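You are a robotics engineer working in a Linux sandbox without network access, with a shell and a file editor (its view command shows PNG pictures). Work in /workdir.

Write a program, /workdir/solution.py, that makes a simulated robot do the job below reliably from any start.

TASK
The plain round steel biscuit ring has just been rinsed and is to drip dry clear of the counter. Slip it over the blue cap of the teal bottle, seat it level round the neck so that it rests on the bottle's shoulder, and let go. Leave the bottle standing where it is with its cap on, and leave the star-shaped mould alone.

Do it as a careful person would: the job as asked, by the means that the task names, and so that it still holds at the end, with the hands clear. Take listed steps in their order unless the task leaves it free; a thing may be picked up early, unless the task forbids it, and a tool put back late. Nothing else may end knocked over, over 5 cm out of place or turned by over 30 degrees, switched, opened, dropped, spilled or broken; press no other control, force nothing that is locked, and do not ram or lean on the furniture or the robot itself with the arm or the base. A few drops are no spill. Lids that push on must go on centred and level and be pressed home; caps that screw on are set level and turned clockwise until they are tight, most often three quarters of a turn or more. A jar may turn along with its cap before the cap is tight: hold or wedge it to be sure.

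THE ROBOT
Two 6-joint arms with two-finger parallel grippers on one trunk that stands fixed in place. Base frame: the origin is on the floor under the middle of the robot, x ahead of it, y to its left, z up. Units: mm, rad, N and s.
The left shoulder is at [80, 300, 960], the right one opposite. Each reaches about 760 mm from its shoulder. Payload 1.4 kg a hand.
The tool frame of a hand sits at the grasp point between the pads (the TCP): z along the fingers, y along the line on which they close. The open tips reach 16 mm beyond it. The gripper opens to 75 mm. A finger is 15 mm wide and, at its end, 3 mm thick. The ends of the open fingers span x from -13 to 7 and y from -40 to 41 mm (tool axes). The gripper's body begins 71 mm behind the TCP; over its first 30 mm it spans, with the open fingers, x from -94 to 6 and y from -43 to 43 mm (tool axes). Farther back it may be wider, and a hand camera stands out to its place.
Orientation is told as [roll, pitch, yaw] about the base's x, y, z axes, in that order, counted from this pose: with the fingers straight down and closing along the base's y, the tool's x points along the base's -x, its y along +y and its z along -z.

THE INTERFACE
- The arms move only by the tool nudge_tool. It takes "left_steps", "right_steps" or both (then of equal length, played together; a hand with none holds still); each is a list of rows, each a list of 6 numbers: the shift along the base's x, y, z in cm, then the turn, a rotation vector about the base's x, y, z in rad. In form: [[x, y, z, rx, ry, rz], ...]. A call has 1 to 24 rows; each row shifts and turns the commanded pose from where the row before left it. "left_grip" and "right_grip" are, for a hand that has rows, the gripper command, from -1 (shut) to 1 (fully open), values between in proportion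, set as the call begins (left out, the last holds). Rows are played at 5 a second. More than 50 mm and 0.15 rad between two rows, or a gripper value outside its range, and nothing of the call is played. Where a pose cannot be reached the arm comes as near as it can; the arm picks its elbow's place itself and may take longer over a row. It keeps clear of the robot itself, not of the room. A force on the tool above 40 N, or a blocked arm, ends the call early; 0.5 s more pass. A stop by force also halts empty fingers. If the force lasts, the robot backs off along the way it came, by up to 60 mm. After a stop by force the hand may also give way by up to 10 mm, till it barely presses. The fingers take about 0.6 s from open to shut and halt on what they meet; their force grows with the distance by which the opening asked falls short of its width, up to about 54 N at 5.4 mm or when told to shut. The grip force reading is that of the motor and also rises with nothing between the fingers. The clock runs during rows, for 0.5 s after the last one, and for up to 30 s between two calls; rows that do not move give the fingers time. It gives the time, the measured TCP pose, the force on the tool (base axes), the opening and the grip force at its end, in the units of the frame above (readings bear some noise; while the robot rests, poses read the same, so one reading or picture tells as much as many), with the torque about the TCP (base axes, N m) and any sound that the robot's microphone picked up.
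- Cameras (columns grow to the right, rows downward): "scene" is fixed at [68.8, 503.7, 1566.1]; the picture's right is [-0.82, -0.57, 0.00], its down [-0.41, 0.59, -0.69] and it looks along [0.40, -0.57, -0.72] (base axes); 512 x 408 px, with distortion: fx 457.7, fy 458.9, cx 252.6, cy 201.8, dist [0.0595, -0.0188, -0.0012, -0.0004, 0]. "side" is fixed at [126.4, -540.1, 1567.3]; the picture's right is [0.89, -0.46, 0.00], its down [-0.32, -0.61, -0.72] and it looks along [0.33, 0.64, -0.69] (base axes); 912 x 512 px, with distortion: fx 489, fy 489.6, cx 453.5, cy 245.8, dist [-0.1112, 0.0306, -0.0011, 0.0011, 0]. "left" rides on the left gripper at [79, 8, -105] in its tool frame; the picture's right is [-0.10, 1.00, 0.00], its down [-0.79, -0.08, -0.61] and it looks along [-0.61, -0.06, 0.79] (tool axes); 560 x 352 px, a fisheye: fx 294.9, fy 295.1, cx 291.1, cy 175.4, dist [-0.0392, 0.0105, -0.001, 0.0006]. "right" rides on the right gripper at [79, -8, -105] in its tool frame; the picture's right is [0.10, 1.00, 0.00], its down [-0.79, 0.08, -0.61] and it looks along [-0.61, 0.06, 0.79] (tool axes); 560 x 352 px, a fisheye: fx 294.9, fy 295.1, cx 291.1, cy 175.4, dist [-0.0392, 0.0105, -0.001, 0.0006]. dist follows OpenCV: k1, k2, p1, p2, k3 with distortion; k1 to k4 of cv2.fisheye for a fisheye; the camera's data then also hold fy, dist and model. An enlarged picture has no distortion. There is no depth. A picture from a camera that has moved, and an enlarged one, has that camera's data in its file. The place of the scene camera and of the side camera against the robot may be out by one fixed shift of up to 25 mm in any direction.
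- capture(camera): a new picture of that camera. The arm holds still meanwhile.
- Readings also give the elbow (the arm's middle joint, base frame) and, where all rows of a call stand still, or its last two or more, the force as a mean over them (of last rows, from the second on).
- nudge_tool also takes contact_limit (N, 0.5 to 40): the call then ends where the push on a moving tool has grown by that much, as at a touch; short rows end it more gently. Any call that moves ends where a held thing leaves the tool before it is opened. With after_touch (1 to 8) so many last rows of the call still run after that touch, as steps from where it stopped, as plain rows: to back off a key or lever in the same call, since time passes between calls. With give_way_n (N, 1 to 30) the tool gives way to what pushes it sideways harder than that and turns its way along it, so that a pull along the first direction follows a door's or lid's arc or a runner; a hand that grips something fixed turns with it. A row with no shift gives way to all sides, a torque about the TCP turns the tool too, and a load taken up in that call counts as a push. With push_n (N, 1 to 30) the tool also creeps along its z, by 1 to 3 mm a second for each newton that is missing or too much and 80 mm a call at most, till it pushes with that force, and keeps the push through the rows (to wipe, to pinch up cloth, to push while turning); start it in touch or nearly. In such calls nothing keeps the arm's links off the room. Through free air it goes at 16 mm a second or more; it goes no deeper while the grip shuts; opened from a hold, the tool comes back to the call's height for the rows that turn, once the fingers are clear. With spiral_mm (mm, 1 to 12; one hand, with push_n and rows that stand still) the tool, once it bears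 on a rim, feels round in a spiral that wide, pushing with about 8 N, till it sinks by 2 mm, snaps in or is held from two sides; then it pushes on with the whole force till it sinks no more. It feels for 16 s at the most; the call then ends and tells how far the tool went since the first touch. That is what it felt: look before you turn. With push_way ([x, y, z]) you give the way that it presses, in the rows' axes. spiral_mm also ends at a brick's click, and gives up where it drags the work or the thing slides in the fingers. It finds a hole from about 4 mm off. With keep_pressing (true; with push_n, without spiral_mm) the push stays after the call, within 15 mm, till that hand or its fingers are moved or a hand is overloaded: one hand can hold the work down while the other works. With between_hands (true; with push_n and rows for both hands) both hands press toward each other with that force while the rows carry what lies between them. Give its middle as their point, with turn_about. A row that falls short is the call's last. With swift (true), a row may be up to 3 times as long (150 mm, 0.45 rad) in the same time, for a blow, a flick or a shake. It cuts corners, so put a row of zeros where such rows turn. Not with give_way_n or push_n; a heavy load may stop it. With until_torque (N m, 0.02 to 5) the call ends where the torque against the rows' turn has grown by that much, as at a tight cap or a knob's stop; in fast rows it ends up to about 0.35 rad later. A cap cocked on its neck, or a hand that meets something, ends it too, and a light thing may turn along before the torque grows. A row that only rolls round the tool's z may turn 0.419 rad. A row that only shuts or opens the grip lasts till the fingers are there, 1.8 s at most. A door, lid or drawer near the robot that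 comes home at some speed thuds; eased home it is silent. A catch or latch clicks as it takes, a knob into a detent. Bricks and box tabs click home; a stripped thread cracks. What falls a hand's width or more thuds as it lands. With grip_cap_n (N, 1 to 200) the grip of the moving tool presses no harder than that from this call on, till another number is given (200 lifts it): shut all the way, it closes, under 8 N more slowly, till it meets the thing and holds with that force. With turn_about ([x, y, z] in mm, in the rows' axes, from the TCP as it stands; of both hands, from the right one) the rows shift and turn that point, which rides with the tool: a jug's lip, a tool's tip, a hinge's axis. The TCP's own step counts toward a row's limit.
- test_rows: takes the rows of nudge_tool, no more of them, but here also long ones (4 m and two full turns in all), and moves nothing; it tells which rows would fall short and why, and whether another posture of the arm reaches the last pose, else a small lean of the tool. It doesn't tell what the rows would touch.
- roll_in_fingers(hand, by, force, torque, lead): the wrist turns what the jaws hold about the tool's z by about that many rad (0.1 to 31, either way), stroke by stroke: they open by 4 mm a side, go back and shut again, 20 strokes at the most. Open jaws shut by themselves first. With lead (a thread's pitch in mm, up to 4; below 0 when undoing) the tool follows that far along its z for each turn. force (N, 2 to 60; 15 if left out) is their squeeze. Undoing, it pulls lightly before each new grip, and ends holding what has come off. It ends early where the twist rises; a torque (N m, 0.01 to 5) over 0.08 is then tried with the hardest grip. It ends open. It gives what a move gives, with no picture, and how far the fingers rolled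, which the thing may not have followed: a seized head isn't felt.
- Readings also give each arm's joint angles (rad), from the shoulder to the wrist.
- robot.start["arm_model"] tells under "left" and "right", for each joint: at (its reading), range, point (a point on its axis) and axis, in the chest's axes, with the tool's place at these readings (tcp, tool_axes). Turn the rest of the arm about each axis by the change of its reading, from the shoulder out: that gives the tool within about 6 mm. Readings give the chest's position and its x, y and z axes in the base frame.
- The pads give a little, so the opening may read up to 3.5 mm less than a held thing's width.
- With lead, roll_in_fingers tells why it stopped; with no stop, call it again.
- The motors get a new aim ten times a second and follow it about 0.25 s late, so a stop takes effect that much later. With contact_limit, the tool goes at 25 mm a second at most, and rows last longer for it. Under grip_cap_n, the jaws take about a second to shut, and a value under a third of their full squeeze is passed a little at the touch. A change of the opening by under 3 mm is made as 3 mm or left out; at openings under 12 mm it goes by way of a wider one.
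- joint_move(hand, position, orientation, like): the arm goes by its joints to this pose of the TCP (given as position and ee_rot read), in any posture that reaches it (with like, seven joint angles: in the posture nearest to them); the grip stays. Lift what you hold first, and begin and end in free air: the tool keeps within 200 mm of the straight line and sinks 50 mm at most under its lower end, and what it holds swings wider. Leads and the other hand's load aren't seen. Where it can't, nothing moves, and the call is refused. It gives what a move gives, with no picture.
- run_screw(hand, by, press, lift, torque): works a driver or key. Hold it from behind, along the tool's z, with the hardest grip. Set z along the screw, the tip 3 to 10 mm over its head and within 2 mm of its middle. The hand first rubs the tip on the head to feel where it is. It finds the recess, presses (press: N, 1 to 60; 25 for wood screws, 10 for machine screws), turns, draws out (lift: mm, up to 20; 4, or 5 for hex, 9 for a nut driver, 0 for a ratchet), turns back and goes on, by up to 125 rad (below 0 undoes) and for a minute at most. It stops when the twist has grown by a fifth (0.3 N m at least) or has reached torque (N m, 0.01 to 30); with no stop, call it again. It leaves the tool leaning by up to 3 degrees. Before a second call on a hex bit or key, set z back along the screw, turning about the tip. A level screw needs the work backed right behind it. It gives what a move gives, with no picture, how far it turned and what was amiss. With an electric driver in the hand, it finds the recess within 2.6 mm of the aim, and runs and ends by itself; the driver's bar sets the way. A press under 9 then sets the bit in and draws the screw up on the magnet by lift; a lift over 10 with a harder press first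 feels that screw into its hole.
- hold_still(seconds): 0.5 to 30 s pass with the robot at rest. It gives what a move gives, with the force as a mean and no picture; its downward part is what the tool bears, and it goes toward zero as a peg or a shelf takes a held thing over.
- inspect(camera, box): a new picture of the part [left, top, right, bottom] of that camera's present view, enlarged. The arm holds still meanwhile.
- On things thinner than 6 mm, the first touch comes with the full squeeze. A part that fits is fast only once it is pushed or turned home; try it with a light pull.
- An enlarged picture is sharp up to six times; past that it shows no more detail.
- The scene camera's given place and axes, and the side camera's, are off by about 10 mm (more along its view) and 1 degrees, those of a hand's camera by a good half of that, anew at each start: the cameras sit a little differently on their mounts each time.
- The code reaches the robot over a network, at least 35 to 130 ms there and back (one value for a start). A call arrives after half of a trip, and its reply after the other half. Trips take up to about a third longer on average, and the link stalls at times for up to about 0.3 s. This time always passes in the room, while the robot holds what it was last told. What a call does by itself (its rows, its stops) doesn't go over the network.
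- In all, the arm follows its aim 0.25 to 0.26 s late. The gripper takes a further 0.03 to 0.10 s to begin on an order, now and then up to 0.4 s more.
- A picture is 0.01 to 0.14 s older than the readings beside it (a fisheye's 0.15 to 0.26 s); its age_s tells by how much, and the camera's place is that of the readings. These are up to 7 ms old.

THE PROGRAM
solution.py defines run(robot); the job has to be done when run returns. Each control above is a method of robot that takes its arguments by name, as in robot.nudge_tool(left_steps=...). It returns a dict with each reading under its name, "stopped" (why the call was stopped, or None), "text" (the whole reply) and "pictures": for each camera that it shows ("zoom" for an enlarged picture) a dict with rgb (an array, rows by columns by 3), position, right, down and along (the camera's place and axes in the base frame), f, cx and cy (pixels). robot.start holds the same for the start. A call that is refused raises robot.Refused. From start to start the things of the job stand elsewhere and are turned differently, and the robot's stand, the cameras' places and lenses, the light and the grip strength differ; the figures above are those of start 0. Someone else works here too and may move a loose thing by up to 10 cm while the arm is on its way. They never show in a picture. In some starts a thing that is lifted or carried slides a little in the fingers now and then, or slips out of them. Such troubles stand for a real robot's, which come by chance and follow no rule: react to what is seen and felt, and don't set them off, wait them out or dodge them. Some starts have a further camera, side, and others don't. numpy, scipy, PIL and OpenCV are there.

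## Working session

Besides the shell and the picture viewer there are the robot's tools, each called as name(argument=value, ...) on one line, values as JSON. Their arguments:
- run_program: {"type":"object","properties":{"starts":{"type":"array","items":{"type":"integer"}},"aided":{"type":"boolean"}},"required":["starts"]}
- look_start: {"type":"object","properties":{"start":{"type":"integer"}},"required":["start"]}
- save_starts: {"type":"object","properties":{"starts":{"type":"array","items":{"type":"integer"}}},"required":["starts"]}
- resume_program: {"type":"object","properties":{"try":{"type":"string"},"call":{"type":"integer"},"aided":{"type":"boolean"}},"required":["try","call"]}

Start 0 reads:
clock: 0.0
left_position: [306.1, 299.8, 885.8]
left_ee_rot: [0.005, -0.005, -0.009]
left_contact_force: [0.3, -0.5, -0.1]
left_ft_torque: [-0.02, 0.02, -0.01]
left_width: 75.1
left_gripper_force: 0.1
left_joint angles: [0.005, 0.134, 0.0, 2.063, 0.939, 1.576, -0.003]
left_elbow: [114.9, 299.9, 1221.9]
right_position: [306.3, -299.8, 884.7]
right_ee_rot: [-0.005, -0.003, 0.009]
right_contact_force: [0.1, 0.2, 0.3]
right_ft_torque: [-0.02, 0.0, -0.01]
right_width: 75.1
right_gripper_force: 0.1
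right_joint angles: [0.005, 0.138, 0.0, 2.065, 0.935, 1.576, -0.003]
right_elbow: [116.2, -300.0, 1221.0]
chest position: [0.2, 0.0, 960.0]
chest axes: [[1.0, 0.0, 0.0], [0.0, 1.0, 0.0], [0.0, 0.0, 1.0]]
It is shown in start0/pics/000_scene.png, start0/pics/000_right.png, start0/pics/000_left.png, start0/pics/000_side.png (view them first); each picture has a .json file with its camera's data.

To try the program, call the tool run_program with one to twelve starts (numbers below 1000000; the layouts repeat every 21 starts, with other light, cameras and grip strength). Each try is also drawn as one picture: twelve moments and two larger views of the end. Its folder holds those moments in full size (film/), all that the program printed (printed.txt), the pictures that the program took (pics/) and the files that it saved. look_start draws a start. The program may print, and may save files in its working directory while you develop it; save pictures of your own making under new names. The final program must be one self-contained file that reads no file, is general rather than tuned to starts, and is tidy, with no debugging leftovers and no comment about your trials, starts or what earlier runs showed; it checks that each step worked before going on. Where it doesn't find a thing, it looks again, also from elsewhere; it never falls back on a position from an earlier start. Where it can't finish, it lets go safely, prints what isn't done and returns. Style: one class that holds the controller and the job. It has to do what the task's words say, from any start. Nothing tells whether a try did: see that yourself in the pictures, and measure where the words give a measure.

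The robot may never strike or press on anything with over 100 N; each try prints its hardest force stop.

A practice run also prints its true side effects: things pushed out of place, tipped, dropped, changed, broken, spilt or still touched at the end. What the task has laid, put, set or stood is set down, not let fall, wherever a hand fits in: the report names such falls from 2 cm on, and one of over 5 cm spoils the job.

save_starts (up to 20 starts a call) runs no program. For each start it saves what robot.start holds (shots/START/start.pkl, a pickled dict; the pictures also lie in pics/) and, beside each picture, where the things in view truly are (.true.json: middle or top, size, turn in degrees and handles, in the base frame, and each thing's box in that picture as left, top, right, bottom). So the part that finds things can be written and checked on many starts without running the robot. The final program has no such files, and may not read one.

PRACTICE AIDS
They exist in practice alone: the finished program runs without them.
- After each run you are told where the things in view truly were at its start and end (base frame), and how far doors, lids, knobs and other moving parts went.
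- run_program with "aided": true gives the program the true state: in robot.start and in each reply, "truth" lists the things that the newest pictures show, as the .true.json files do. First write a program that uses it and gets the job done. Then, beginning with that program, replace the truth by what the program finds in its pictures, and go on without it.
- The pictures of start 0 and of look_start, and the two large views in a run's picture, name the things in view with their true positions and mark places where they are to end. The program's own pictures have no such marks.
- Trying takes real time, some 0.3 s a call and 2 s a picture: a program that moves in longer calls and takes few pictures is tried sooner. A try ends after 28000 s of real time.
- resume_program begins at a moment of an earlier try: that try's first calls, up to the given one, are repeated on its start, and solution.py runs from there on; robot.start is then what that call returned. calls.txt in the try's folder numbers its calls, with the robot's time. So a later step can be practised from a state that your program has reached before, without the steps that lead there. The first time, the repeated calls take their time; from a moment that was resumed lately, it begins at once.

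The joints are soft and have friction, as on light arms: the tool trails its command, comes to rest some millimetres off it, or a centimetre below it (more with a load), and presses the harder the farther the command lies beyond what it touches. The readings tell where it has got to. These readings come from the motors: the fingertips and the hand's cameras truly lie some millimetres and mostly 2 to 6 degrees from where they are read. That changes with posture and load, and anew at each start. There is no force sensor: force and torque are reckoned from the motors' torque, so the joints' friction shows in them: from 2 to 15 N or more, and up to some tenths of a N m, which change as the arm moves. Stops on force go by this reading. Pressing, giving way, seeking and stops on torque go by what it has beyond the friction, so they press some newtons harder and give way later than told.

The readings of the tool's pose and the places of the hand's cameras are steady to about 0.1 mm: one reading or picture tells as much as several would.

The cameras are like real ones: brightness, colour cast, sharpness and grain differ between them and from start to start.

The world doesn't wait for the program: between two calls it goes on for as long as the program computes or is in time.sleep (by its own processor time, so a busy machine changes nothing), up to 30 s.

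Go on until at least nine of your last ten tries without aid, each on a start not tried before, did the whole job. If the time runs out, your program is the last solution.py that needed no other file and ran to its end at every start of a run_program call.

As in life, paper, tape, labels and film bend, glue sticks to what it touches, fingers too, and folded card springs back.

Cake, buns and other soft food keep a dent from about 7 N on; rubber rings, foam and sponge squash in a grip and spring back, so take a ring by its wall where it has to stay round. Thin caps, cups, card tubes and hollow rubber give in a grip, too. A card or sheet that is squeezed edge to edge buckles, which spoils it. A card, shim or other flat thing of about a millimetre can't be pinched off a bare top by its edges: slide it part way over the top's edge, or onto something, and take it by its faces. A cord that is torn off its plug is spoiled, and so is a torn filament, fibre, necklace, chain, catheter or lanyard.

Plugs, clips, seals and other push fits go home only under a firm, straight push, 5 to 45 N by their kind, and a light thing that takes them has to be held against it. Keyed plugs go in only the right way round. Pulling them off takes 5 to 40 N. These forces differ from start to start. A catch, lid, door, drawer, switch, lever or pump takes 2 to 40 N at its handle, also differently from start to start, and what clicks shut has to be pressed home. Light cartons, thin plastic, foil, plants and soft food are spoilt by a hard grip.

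```bash
cd /workdir; ls -laR . | head -50; cat start0/pics/*.json; nproc; python3 -c "import cv2, scipy, numpy; print(cv2.__version__, scipy.__version__, numpy.__version__)"
```

```text
.:
total 16
drwxr-xr-x  4 agent agent 4096 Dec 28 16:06 .
drwxr-xr-x 22 root  root  4096 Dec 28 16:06 ..
drwxr-xr-x  2 agent agent 4096 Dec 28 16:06 pics
drwxr-xr-x  3 agent agent 4096 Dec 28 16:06 start0

./pics:
total 8
drwxr-xr-x 2 agent agent 4096 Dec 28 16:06 .
drwxr-xr-x 4 agent agent 4096 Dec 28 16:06 ..

./start0:
total 12
drwxr-xr-x 3 agent agent 4096 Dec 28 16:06 .
drwxr-xr-x 4 agent agent 4096 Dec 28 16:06 ..
drwxr-xr-x 2 agent agent 4096 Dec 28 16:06 pics

./start0/pics:
total 1772
drwxr-xr-x 2 agent agent   4096 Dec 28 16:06 .
drwxr-xr-x 3 agent agent   4096 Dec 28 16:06 ..
-rw-r--r-- 1 agent agent    270 Jan  1  1970 000_left.json
-rw-r--r-- 1 agent agent 300037 Jan  1  1970 000_left.png
-rw-r--r-- 1 agent agent    272 Jan  1  1970 000_right.json
-rw-r--r-- 1 agent agent 269810 Jan  1  1970 000_right.png
-rw-r--r-- 1 agent agent    274 Jan  1  1970 000_scene.json
-rw-r--r-- 1 agent agent 383878 Jan  1  1970 000_scene.png
-rw-r--r-- 1 agent agent    276 Jan  1  1970 000_side.json
-rw-r--r-- 1 agent agent 830812 Jan  1  1970 000_side.png
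{"position": [226.5, 307.7, 990.9], "right": [0.1069, 0.9943, 0.0076], "down": [0.783, -0.0889, 0.6157], "along": [0.6129, -0.0599, -0.788], "f": 294.9, "cx": 291.1, "cy": 175.4, "fy": 295.1, "dist": [-0.0392, 0.0105, -0.001, 0.0006], "model": "fisheye", "age_s": 0.194}{"position": [226.9, -307.7, 988.8], "right": [-0.1047, 0.9945, -0.0042], "down": [0.7837, 0.0851, 0.6154], "along": [0.6124, 0.061, -0.7883], "f": 294.9, "cx": 291.1, "cy": 175.4, "fy": 295.1, "dist": [-0.0392, 0.0105, -0.001, 0.0006], "model": "fisheye", "age_s": 0.183}{"position": [68.8, 503.7, 1566.1], "right": [-0.8212, -0.5706, 0.0], "down": [-0.4103, 0.5905, -0.695], "along": [0.3966, -0.5707, -0.719], "f": 457.7, "cx": 252.6, "cy": 201.8, "fy": 458.9, "dist": [0.0595, -0.0188, -0.0012, -0.0004, 0], "model": "radial", "age_s": 0.074}{"position": [126.4, -540.1, 1567.3], "right": [0.8872, -0.4614, 0.0], "down": [-0.3179, -0.6112, -0.7248], "along": [0.3344, 0.6431, -0.6889], "f": 489.0, "cx": 453.5, "cy": 245.8, "fy": 489.6, "dist": [-0.1112, 0.0306, -0.0011, 0.0011, 0], "model": "radial", "age_s": 0.085}2
4.12.0 1.16.1 2.3.5
```

View /workdir/start0/pics/000_scene.png

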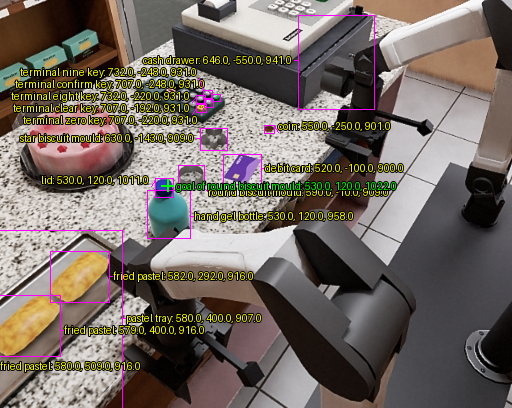

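View /workdir/start0/pics/000_side.png

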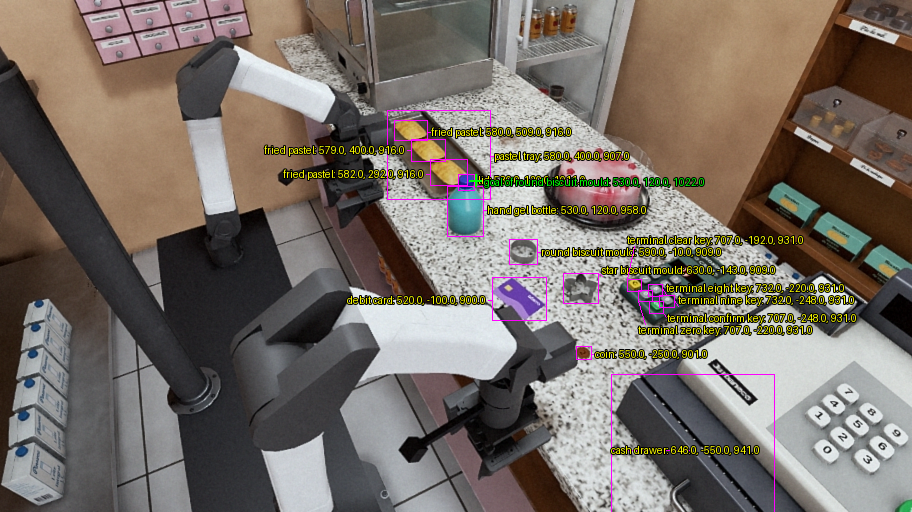

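View /workdir/start0/pics/000_left.png

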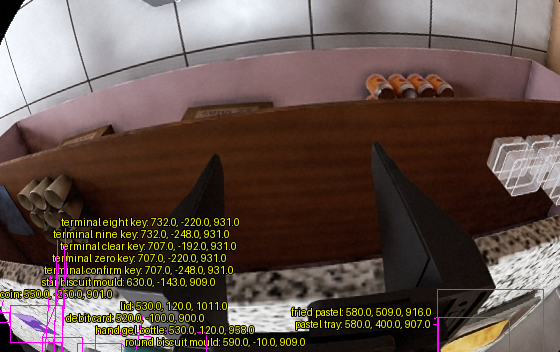

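View /workdir/start0/pics/000_right.png

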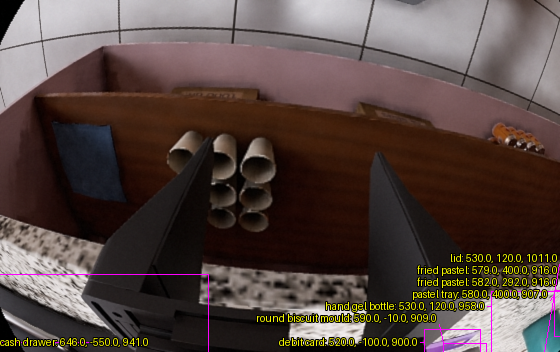

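save_starts(starts=[0,1,2,3,4,5,6,7,8,9,10,11,12,13,14,15,16,17,18,19])

```text
shots/0: start.pkl, pics/000_scene.true.json, pics/000_right.true.json, pics/000_left.true.json, pics/000_side.true.json
shots/1: start.pkl, pics/000_scene.true.json, pics/000_right.true.json, pics/000_left.true.json, pics/000_side.true.json
shots/2: start.pkl, pics/000_scene.true.json, pics/000_right.true.json, pics/000_left.true.json, pics/000_side.true.json
shots/3: start.pkl, pics/000_scene.true.json, pics/000_right.true.json, pics/000_left.true.json, pics/000_side.true.json
shots/4: start.pkl, pics/000_scene.true.json, pics/000_right.true.json, pics/000_left.true.json, pics/000_side.true.json
shots/5: start.pkl, pics/000_scene.true.json, pics/000_right.true.json, pics/000_left.true.json, pics/000_side.true.json
shots/6: start.pkl, pics/000_scene.true.json, pics/000_right.true.json, pics/000_left.true.json, pics/000_side.true.json
shots/7: start.pkl, pics/000_scene.true.json, pics/000_right.true.json, pics/000_left.true.json, pics/000_side.true.json
shots/8: start.pkl, pics/000_scene.true.json, pics/000_right.true.json, pics/000_left.true.json, pics/000_side.true.json
shots/9: start.pkl, pics/000_scene.true.json, pics/000_right.true.json, pics/000_left.true.json, pics/000_side.true.json
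shots/10: start.pkl, pics/000_scene.true.json, pics/000_right.true.json, pics/000_left.true.json, pics/000_side.true.json
shots/11: start.pkl, pics/000_scene.true.json, pics/000_right.true.json, pics/000_left.true.json, pics/000_side.true.json
shots/12: start.pkl, pics/000_scene.true.json, pics/000_right.true.json, pics/000_left.true.json, pics/000_side.true.json
shots/13: start.pkl, pics/000_scene.true.json, pics/000_right.true.json, pics/000_left.true.json, pics/000_side.true.json
shots/14: start.pkl, pics/000_scene.true.json, pics/000_right.true.json, pics/000_left.true.json, pics/000_side.true.json
shots/15: start.pkl, pics/000_scene.true.json, pics/000_right.true.json, pics/000_left.true.json, pics/000_side.true.json
shots/16: start.pkl, pics/000_scene.true.json, pics/000_right.true.json, pics/000_left.true.json, pics/000_side.true.json
shots/17: start.pkl, pics/000_scene.true.json, pics/000_right.true.json, pics/000_left.true.json, pics/000_side.true.json
shots/18: start.pkl, pics/000_scene.true.json, pics/000_right.true.json, pics/000_left.true.json, pics/000_side.true.json
shots/19: start.pkl, pics/000_scene.true.json, pics/000_right.true.json, pics/000_left.true.json, pics/000_side.true.json
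```

```bash
cd /workdir; ls -R shots/0; python3 -c "
import json,pickle
for t in json.load(open('shots/0/pics/000_side.true.json')) if isinstance(json.load(open('shots/0/pics/000_side.true.json')),list) else [json.load(open('shots/0/pics/000_side.true.json'))]: print(t)
s=pickle.load(open('shots/0/start.pkl','rb'))
for k,v in s.items():
    if k=='pictures':
        for c,p in v.items(): print(c,{a:(b if a!='rgb' else b.shape) for a,b in p.items()})
    else: print(k,repr(v))
"
```

```text
shots/0:
pics
start.pkl

shots/0/pics:
000_left.json
000_left.png
000_left.true.json
000_right.json
000_right.png
000_right.true.json
000_scene.json
000_scene.png
000_scene.true.json
000_side.json
000_side.png
000_side.true.json
{'time_s': 0.0, 'things': [{'name': 'round biscuit mould', 'centre': [590.0, -10.0, 909.0], 'size': [52.0, 49.0, 18.0], 'yaw': -90.0, 'tilt': 0, 'foot_top_z': [900.0, 918.0], 'box': [509, 239, 537, 264]}, {'name': 'hand gel bottle', 'centre': [530.0, 120.0, 958.0], 'size': [71.0, 71.0, 116.0], 'yaw': -90.0, 'tilt': 0, 'foot_top_z': [900.0, 1016.0], 'box': [447, 186, 483, 236]}, {'name': 'coin', 'centre': [550.0, -250.0, 901.0], 'size': [24.0, 24.0, 2.0], 'yaw': -90.0, 'tilt': 0, 'foot_top_z': [900.0, 902.0], 'box': [576, 346, 591, 359]}, {'name': 'fried pastel', 'centre': [582.0, 292.0, 916.0], 'size': [101.0, 63.0, 24.0], 'yaw': -85.0, 'tilt': 0, 'foot_top_z': [904.0, 928.0], 'box': [430, 159, 467, 185]}, {'name': 'pastel tray', 'centre': [580.0, 400.0, 907.0], 'size': [360.0, 140.0, 15.0], 'yaw': -90.0, 'tilt': 0, 'foot_top_z': [900.0, 915.0], 'box': [387, 110, 490, 199]}, {'name': 'fried pastel', 'centre': [579.0, 400.0, 916.0], 'size': [101.0, 63.0, 24.0], 'yaw': -87.0, 'tilt': 0, 'foot_top_z': [904.0, 928.0], 'box': [411, 139, 445, 161]}, {'name': 'debit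 card', 'centre': [520.0, -100.0, 900.0], 'size': [86.0, 54.0, 1.0], 'yaw': -78.0, 'tilt': 0, 'foot_top_z': [900.0, 901.0], 'box': [492, 277, 546, 320]}, {'name': 'lid', 'centre': [530.0, 120.0, 1011.0], 'size': [30.0, 30.0, 16.0], 'yaw': -90.0, 'tilt': 0, 'foot_top_z': [1003.0, 1019.0], 'box': [458, 174, 474, 190]}, {'name': 'fried pastel', 'centre': [580.0, 509.0, 916.0], 'size': [101.0, 63.0, 24.0], 'yaw': -88.0, 'tilt': 0, 'foot_top_z': [904.0, 928.0], 'box': [394, 120, 427, 140]}, {'name': 'star biscuit mould', 'centre': [630.0, -143.0, 909.0], 'size': [58.0, 61.0, 18.0], 'yaw': -90.0, 'tilt': 0, 'foot_top_z': [900.0, 918.0], 'box': [563, 273, 598, 303]}, {'name': 'terminal confirm key', 'centre': [707.0, -248.0, 931.0], 'handles': [[707.0, -248.0, 935.0]], 'moves': 'slides', 'axis': [0.0, 0.0, -1.0], 'now': -0.0, 'shut_open': [0.0, 4.0], 'box': [649, 301, 663, 313]}, {'name': 'terminal zero key', 'centre': [707.0, -220.0, 931.0], 'handles': [[707.0, -220.0, 935.0]], 'moves': 'slides', 'axis': [0.0, 0.0, -1.0], 'now': -0.0, 'shut_open': [0.0, 4.0], 'box': [638, 290, 652, 301]}, {'name': 'terminal clear key', 'centre': [707.0, -192.0, 931.0], 'handles': [[707.0, -192.0, 935.0]], 'moves': 'slides', 'axis': [0.0, 0.0, -1.0], 'now': -0.0, 'shut_open': [0.0, 4.0], 'box': [627, 279, 641, 291]}, {'name': 'cash drawer', 'centre': [646.0, -550.0, 941.0], 'handles': [[488.0, -550.0, 943.0]], 'moves': 'slides', 'axis': [-1.0, 0.0, 0.0], 'now': 0.0, 'shut_open': [0.0, 272.0], 'box': [611, 374, 774, 530]}, {'name': 'terminal nine key', 'centre': [732.0, -248.0, 931.0], 'handles': [[732.0, -248.0, 935.0]], 'moves': 'slides', 'axis': [0.0, 0.0, -1.0], 'now': -0.0, 'shut_open': [0.0, 4.0], 'box': [659, 295, 674, 307]}, {'name': 'terminal eight key', 'centre': [732.0, -220.0, 931.0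], 'handles': [[732.0, -220.0, 935.0]], 'moves': 'slides', 'axis': [0.0, 0.0, -1.0], 'now': -0.0, 'shut_open': [0.0, 4.0], 'box': [648, 284, 662, 296]}]}
stopped None
text 'clock: 0.0\nleft_position: [306.1, 299.8, 885.8]\nleft_ee_rot: [0.005, -0.005, -0.009]\nleft_contact_force: [0.3, -0.5, -0.1]\nleft_ft_torque: [-0.02, 0.02, -0.01]\nleft_width: 75.1\nleft_gripper_force: 0.1\nleft_joint angles: [0.005, 0.134, 0.0, 2.063, 0.939, 1.576, -0.003]\nleft_elbow: [114.9, 299.9, 1221.9]\nright_position: [306.3, -299.8, 884.7]\nright_ee_rot: [-0.005, -0.003, 0.009]\nright_contact_force: [0.1, 0.2, 0.3]\nright_ft_torque: [-0.02, 0.0, -0.01]\nright_width: 75.1\nright_gripper_force: 0.1\nright_joint angles: [0.005, 0.138, 0.0, 2.065, 0.935, 1.576, -0.003]\nright_elbow: [116.2, -300.0, 1221.0]\nchest position: [0.2, 0.0, 960.0]\nchest axes: [[1.0, 0.0, 0.0], [0.0, 1.0, 0.0], [0.0, 0.0, 1.0]]'
clock 0.0
left_position [306.1, 299.8, 885.8]
left_ee_rot [0.005, -0.005, -0.009]
left_contact_force [0.3, -0.5, -0.1]
left_ft_torque [-0.02, 0.02, -0.01]
left_width 75.1
left_gripper_force 0.1
left_joint angles [0.005, 0.134, 0.0, 2.063, 0.939, 1.576, -0.003]
left_elbow [114.9, 299.9, 1221.9]
right_position [306.3, -299.8, 884.7]
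right_ee_rot [-0.005, -0.003, 0.009]
right_contact_force [0.1, 0.2, 0.3]
right_ft_torque [-0.02, 0.0, -0.01]
right_width 75.1
right_gripper_force 0.1
right_joint angles [0.005, 0.138, 0.0, 2.065, 0.935, 1.576, -0.003]
right_elbow [116.2, -300.0, 1221.0]
chest position [0.2, 0.0, 960.0]
chest axes [[1.0, 0.0, 0.0], [0.0, 1.0, 0.0], [0.0, 0.0, 1.0]]
scene {'position': array([  68.8,  503.7, 1566.1]), 'right': array([-0.8212, -0.5706,  0.    ]), 'down': array([-0.4103,  0.5905, -0.695 ]), 'along': array([ 0.3966, -0.5707, -0.719 ]), 'f': 457.7, 'cx': 252.6, 'cy': 201.8, 'fy': 458.9, 'dist': array([ 0.0595, -0.0188, -0.0012, -0.0004,  0.    ]), 'model': 'radial', 'age_s': 0.074, 'rgb': (408, 512, 3)}
right {'position': array([ 226.9, -307.7,  988.8]), 'right': array([-0.1047,  0.9945, -0.0042]), 'down': array([0.7837, 0.0851, 0.6154]), 'along': array([ 0.6124,  0.061 , -0.7883]), 'f': 294.9, 'cx': 291.1, 'cy': 175.4, 'fy': 295.1, 'dist': array([-0.0392,  0.0105, -0.001 ,  0.0006]), 'model': 'fisheye', 'age_s': 0.183, 'rgb': (352, 560, 3)}
left {'position': array([226.5, 307.7, 990.9]), 'right': array([0.1069, 0.9943, 0.0076]), 'down': array([ 0.783 , -0.0889,  0.6157]), 'along': array([ 0.6129, -0.0599, -0.788 ]), 'f': 294.9, 'cx': 291.1, 'cy': 175.4, 'fy': 295.1, 'dist': array([-0.0392,  0.0105, -0.001 ,  0.0006]), 'model': 'fisheye', 'age_s': 0.194, 'rgb': (352, 560, 3)}
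side {'position': array([ 126.4, -540.1, 1567.3]), 'right': array([ 0.8872, -0.4614,  0.    ]), 'down': array([-0.3179, -0.6112, -0.7248]), 'along': array([ 0.3344,  0.6431, -0.6889]), 'f': 489.0, 'cx': 453.5, 'cy': 245.8, 'fy': 489.6, 'dist': array([-0.1112,  0.0306, -0.0011,  0.0011,  0.    ]), 'model': 'radial', 'age_s': 0.085, 'rgb': (512, 912, 3)}
arm_model {'left': {'at': [0.00524, 0.13491, 0.0, 2.06333, 0.93881, 1.57673, -0.00297], 'range': [[-2.58309, 3.01942], [-1.53589, 2.05949], [0.0, 0.0], [0.03491, 3.05433], [-1.53589, 1.53589], [0.03491, 3.10669], [-2.05949, 2.05949]], 'point': [[60.0, 300.0, -40.9], [80.0, 299.9, 0.0], [80.0, 299.9, 0.0], [115.5, 299.7, 261.6], [349.0, 298.4, 166.3], [388.9, 298.3, 92.5], [349.6, 298.7, 57.0]], 'axis': [[0.0, 0.0, -1.0], [0.0053, 1.0, 0.0], [0.0, 0.0, 0.0], [0.0053, 1.0, 0.0], [0.0053, 1.0, 0.0], [1.0, -0.0053, 0.0046], [-0.0047, -0.0058, 1.0]], 'slides': [False, False, False, False, False, False, False], 'tcp': [306.2, 299.8, -74.2], 'tool_axes': [[-1.0, 0.0083, -0.0046], [0.0083, 0.9999, 0.0059], [0.0047, 0.0058, -1.0]]}, 'right': {'at': [0.00454, 0.13788, 0.0, 2.06472, 0.93515, 1.57603, -0.00436], 'range': [[-2.58309, 3.01942], [-1.53589, 2.05949], [0.0, 0.0], [0.03491, 3.05433], [-1.53589, 1.53589], [0.03491, 3.10669], [-2.05949, 2.05949]], 'point': [[60.0, -300.0, -40.9], [80.0, -299.9, 0.0], [80.0, -299.9, 0.0], [116.3, -299.7, 261.5], [349.4, -298.7, 165.2], [389.2, -298.5, 91.4], [349.9, -298.9, 55.9]], 'axis': [[0.0, 0.0, 1.0], [-0.0045, 1.0, 0.0], [0.0, 0.0, 0.0], [-0.0045, 1.0, 0.0], [-0.0045, 1.0, 0.0], [-1.0, -0.0045, -0.004], [0.004, -0.0051, -1.0]], 'slides': [False, False, False, False, False, False, False], 'tcp': [306.4, -299.9, -75.2], 'tool_axes': [[-1.0, -0.0088, -0.0039], [-0.0088, 0.9999, -0.0052], [0.004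, -0.0051, -1.0]]}}
```

save_starts(starts=[20,21,22,23,24,25,26,27,28,29,30,31,32,33,34,35,36,37,38,39])

```text
shots/20: start.pkl, pics/000_scene.true.json, pics/000_right.true.json, pics/000_left.true.json, pics/000_side.true.json
shots/21: start.pkl, pics/000_scene.true.json, pics/000_right.true.json, pics/000_left.true.json, pics/000_side.true.json
shots/22: start.pkl, pics/000_scene.true.json, pics/000_right.true.json, pics/000_left.true.json, pics/000_side.true.json
shots/23: start.pkl, pics/000_scene.true.json, pics/000_right.true.json, pics/000_left.true.json, pics/000_side.true.json
shots/24: start.pkl, pics/000_scene.true.json, pics/000_right.true.json, pics/000_left.true.json, pics/000_side.true.json
shots/25: start.pkl, pics/000_scene.true.json, pics/000_right.true.json, pics/000_left.true.json, pics/000_side.true.json
shots/26: start.pkl, pics/000_scene.true.json, pics/000_right.true.json, pics/000_left.true.json, pics/000_side.true.json
shots/27: start.pkl, pics/000_scene.true.json, pics/000_right.true.json, pics/000_left.true.json, pics/000_side.true.json
shots/28: start.pkl, pics/000_scene.true.json, pics/000_right.true.json, pics/000_left.true.json, pics/000_side.true.json
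shots/29: start.pkl, pics/000_scene.true.json, pics/000_right.true.json, pics/000_left.true.json, pics/000_side.true.json
shots/30: start.pkl, pics/000_scene.true.json, pics/000_right.true.json, pics/000_left.true.json, pics/000_side.true.json
shots/31: start.pkl, pics/000_scene.true.json, pics/000_right.true.json, pics/000_left.true.json, pics/000_side.true.json
shots/32: start.pkl, pics/000_scene.true.json, pics/000_right.true.json, pics/000_left.true.json, pics/000_side.true.json
shots/33: start.pkl, pics/000_scene.true.json, pics/000_right.true.json, pics/000_left.true.json, pics/000_side.true.json
shots/34: start.pkl, pics/000_scene.true.json, pics/000_right.true.json, pics/000_left.true.json, pics/000_side.true.json
shots/35: start.pkl, pics/000_scene.true.json, pics/000_right.true.json, pics/000_left.true.json, pics/000_side.true.json
shots/36: start.pkl, pics/000_scene.true.json, pics/000_right.true.json, pics/000_left.true.json, pics/000_side.true.json
shots/37: start.pkl, pics/000_scene.true.json, pics/000_right.true.json, pics/000_left.true.json, pics/000_side.true.json
shots/38: start.pkl, pics/000_scene.true.json, pics/000_right.true.json, pics/000_left.true.json, pics/000_side.true.json
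shots/39: start.pkl, pics/000_scene.true.json, pics/000_right.true.json, pics/000_left.true.json, pics/000_side.true.json
```

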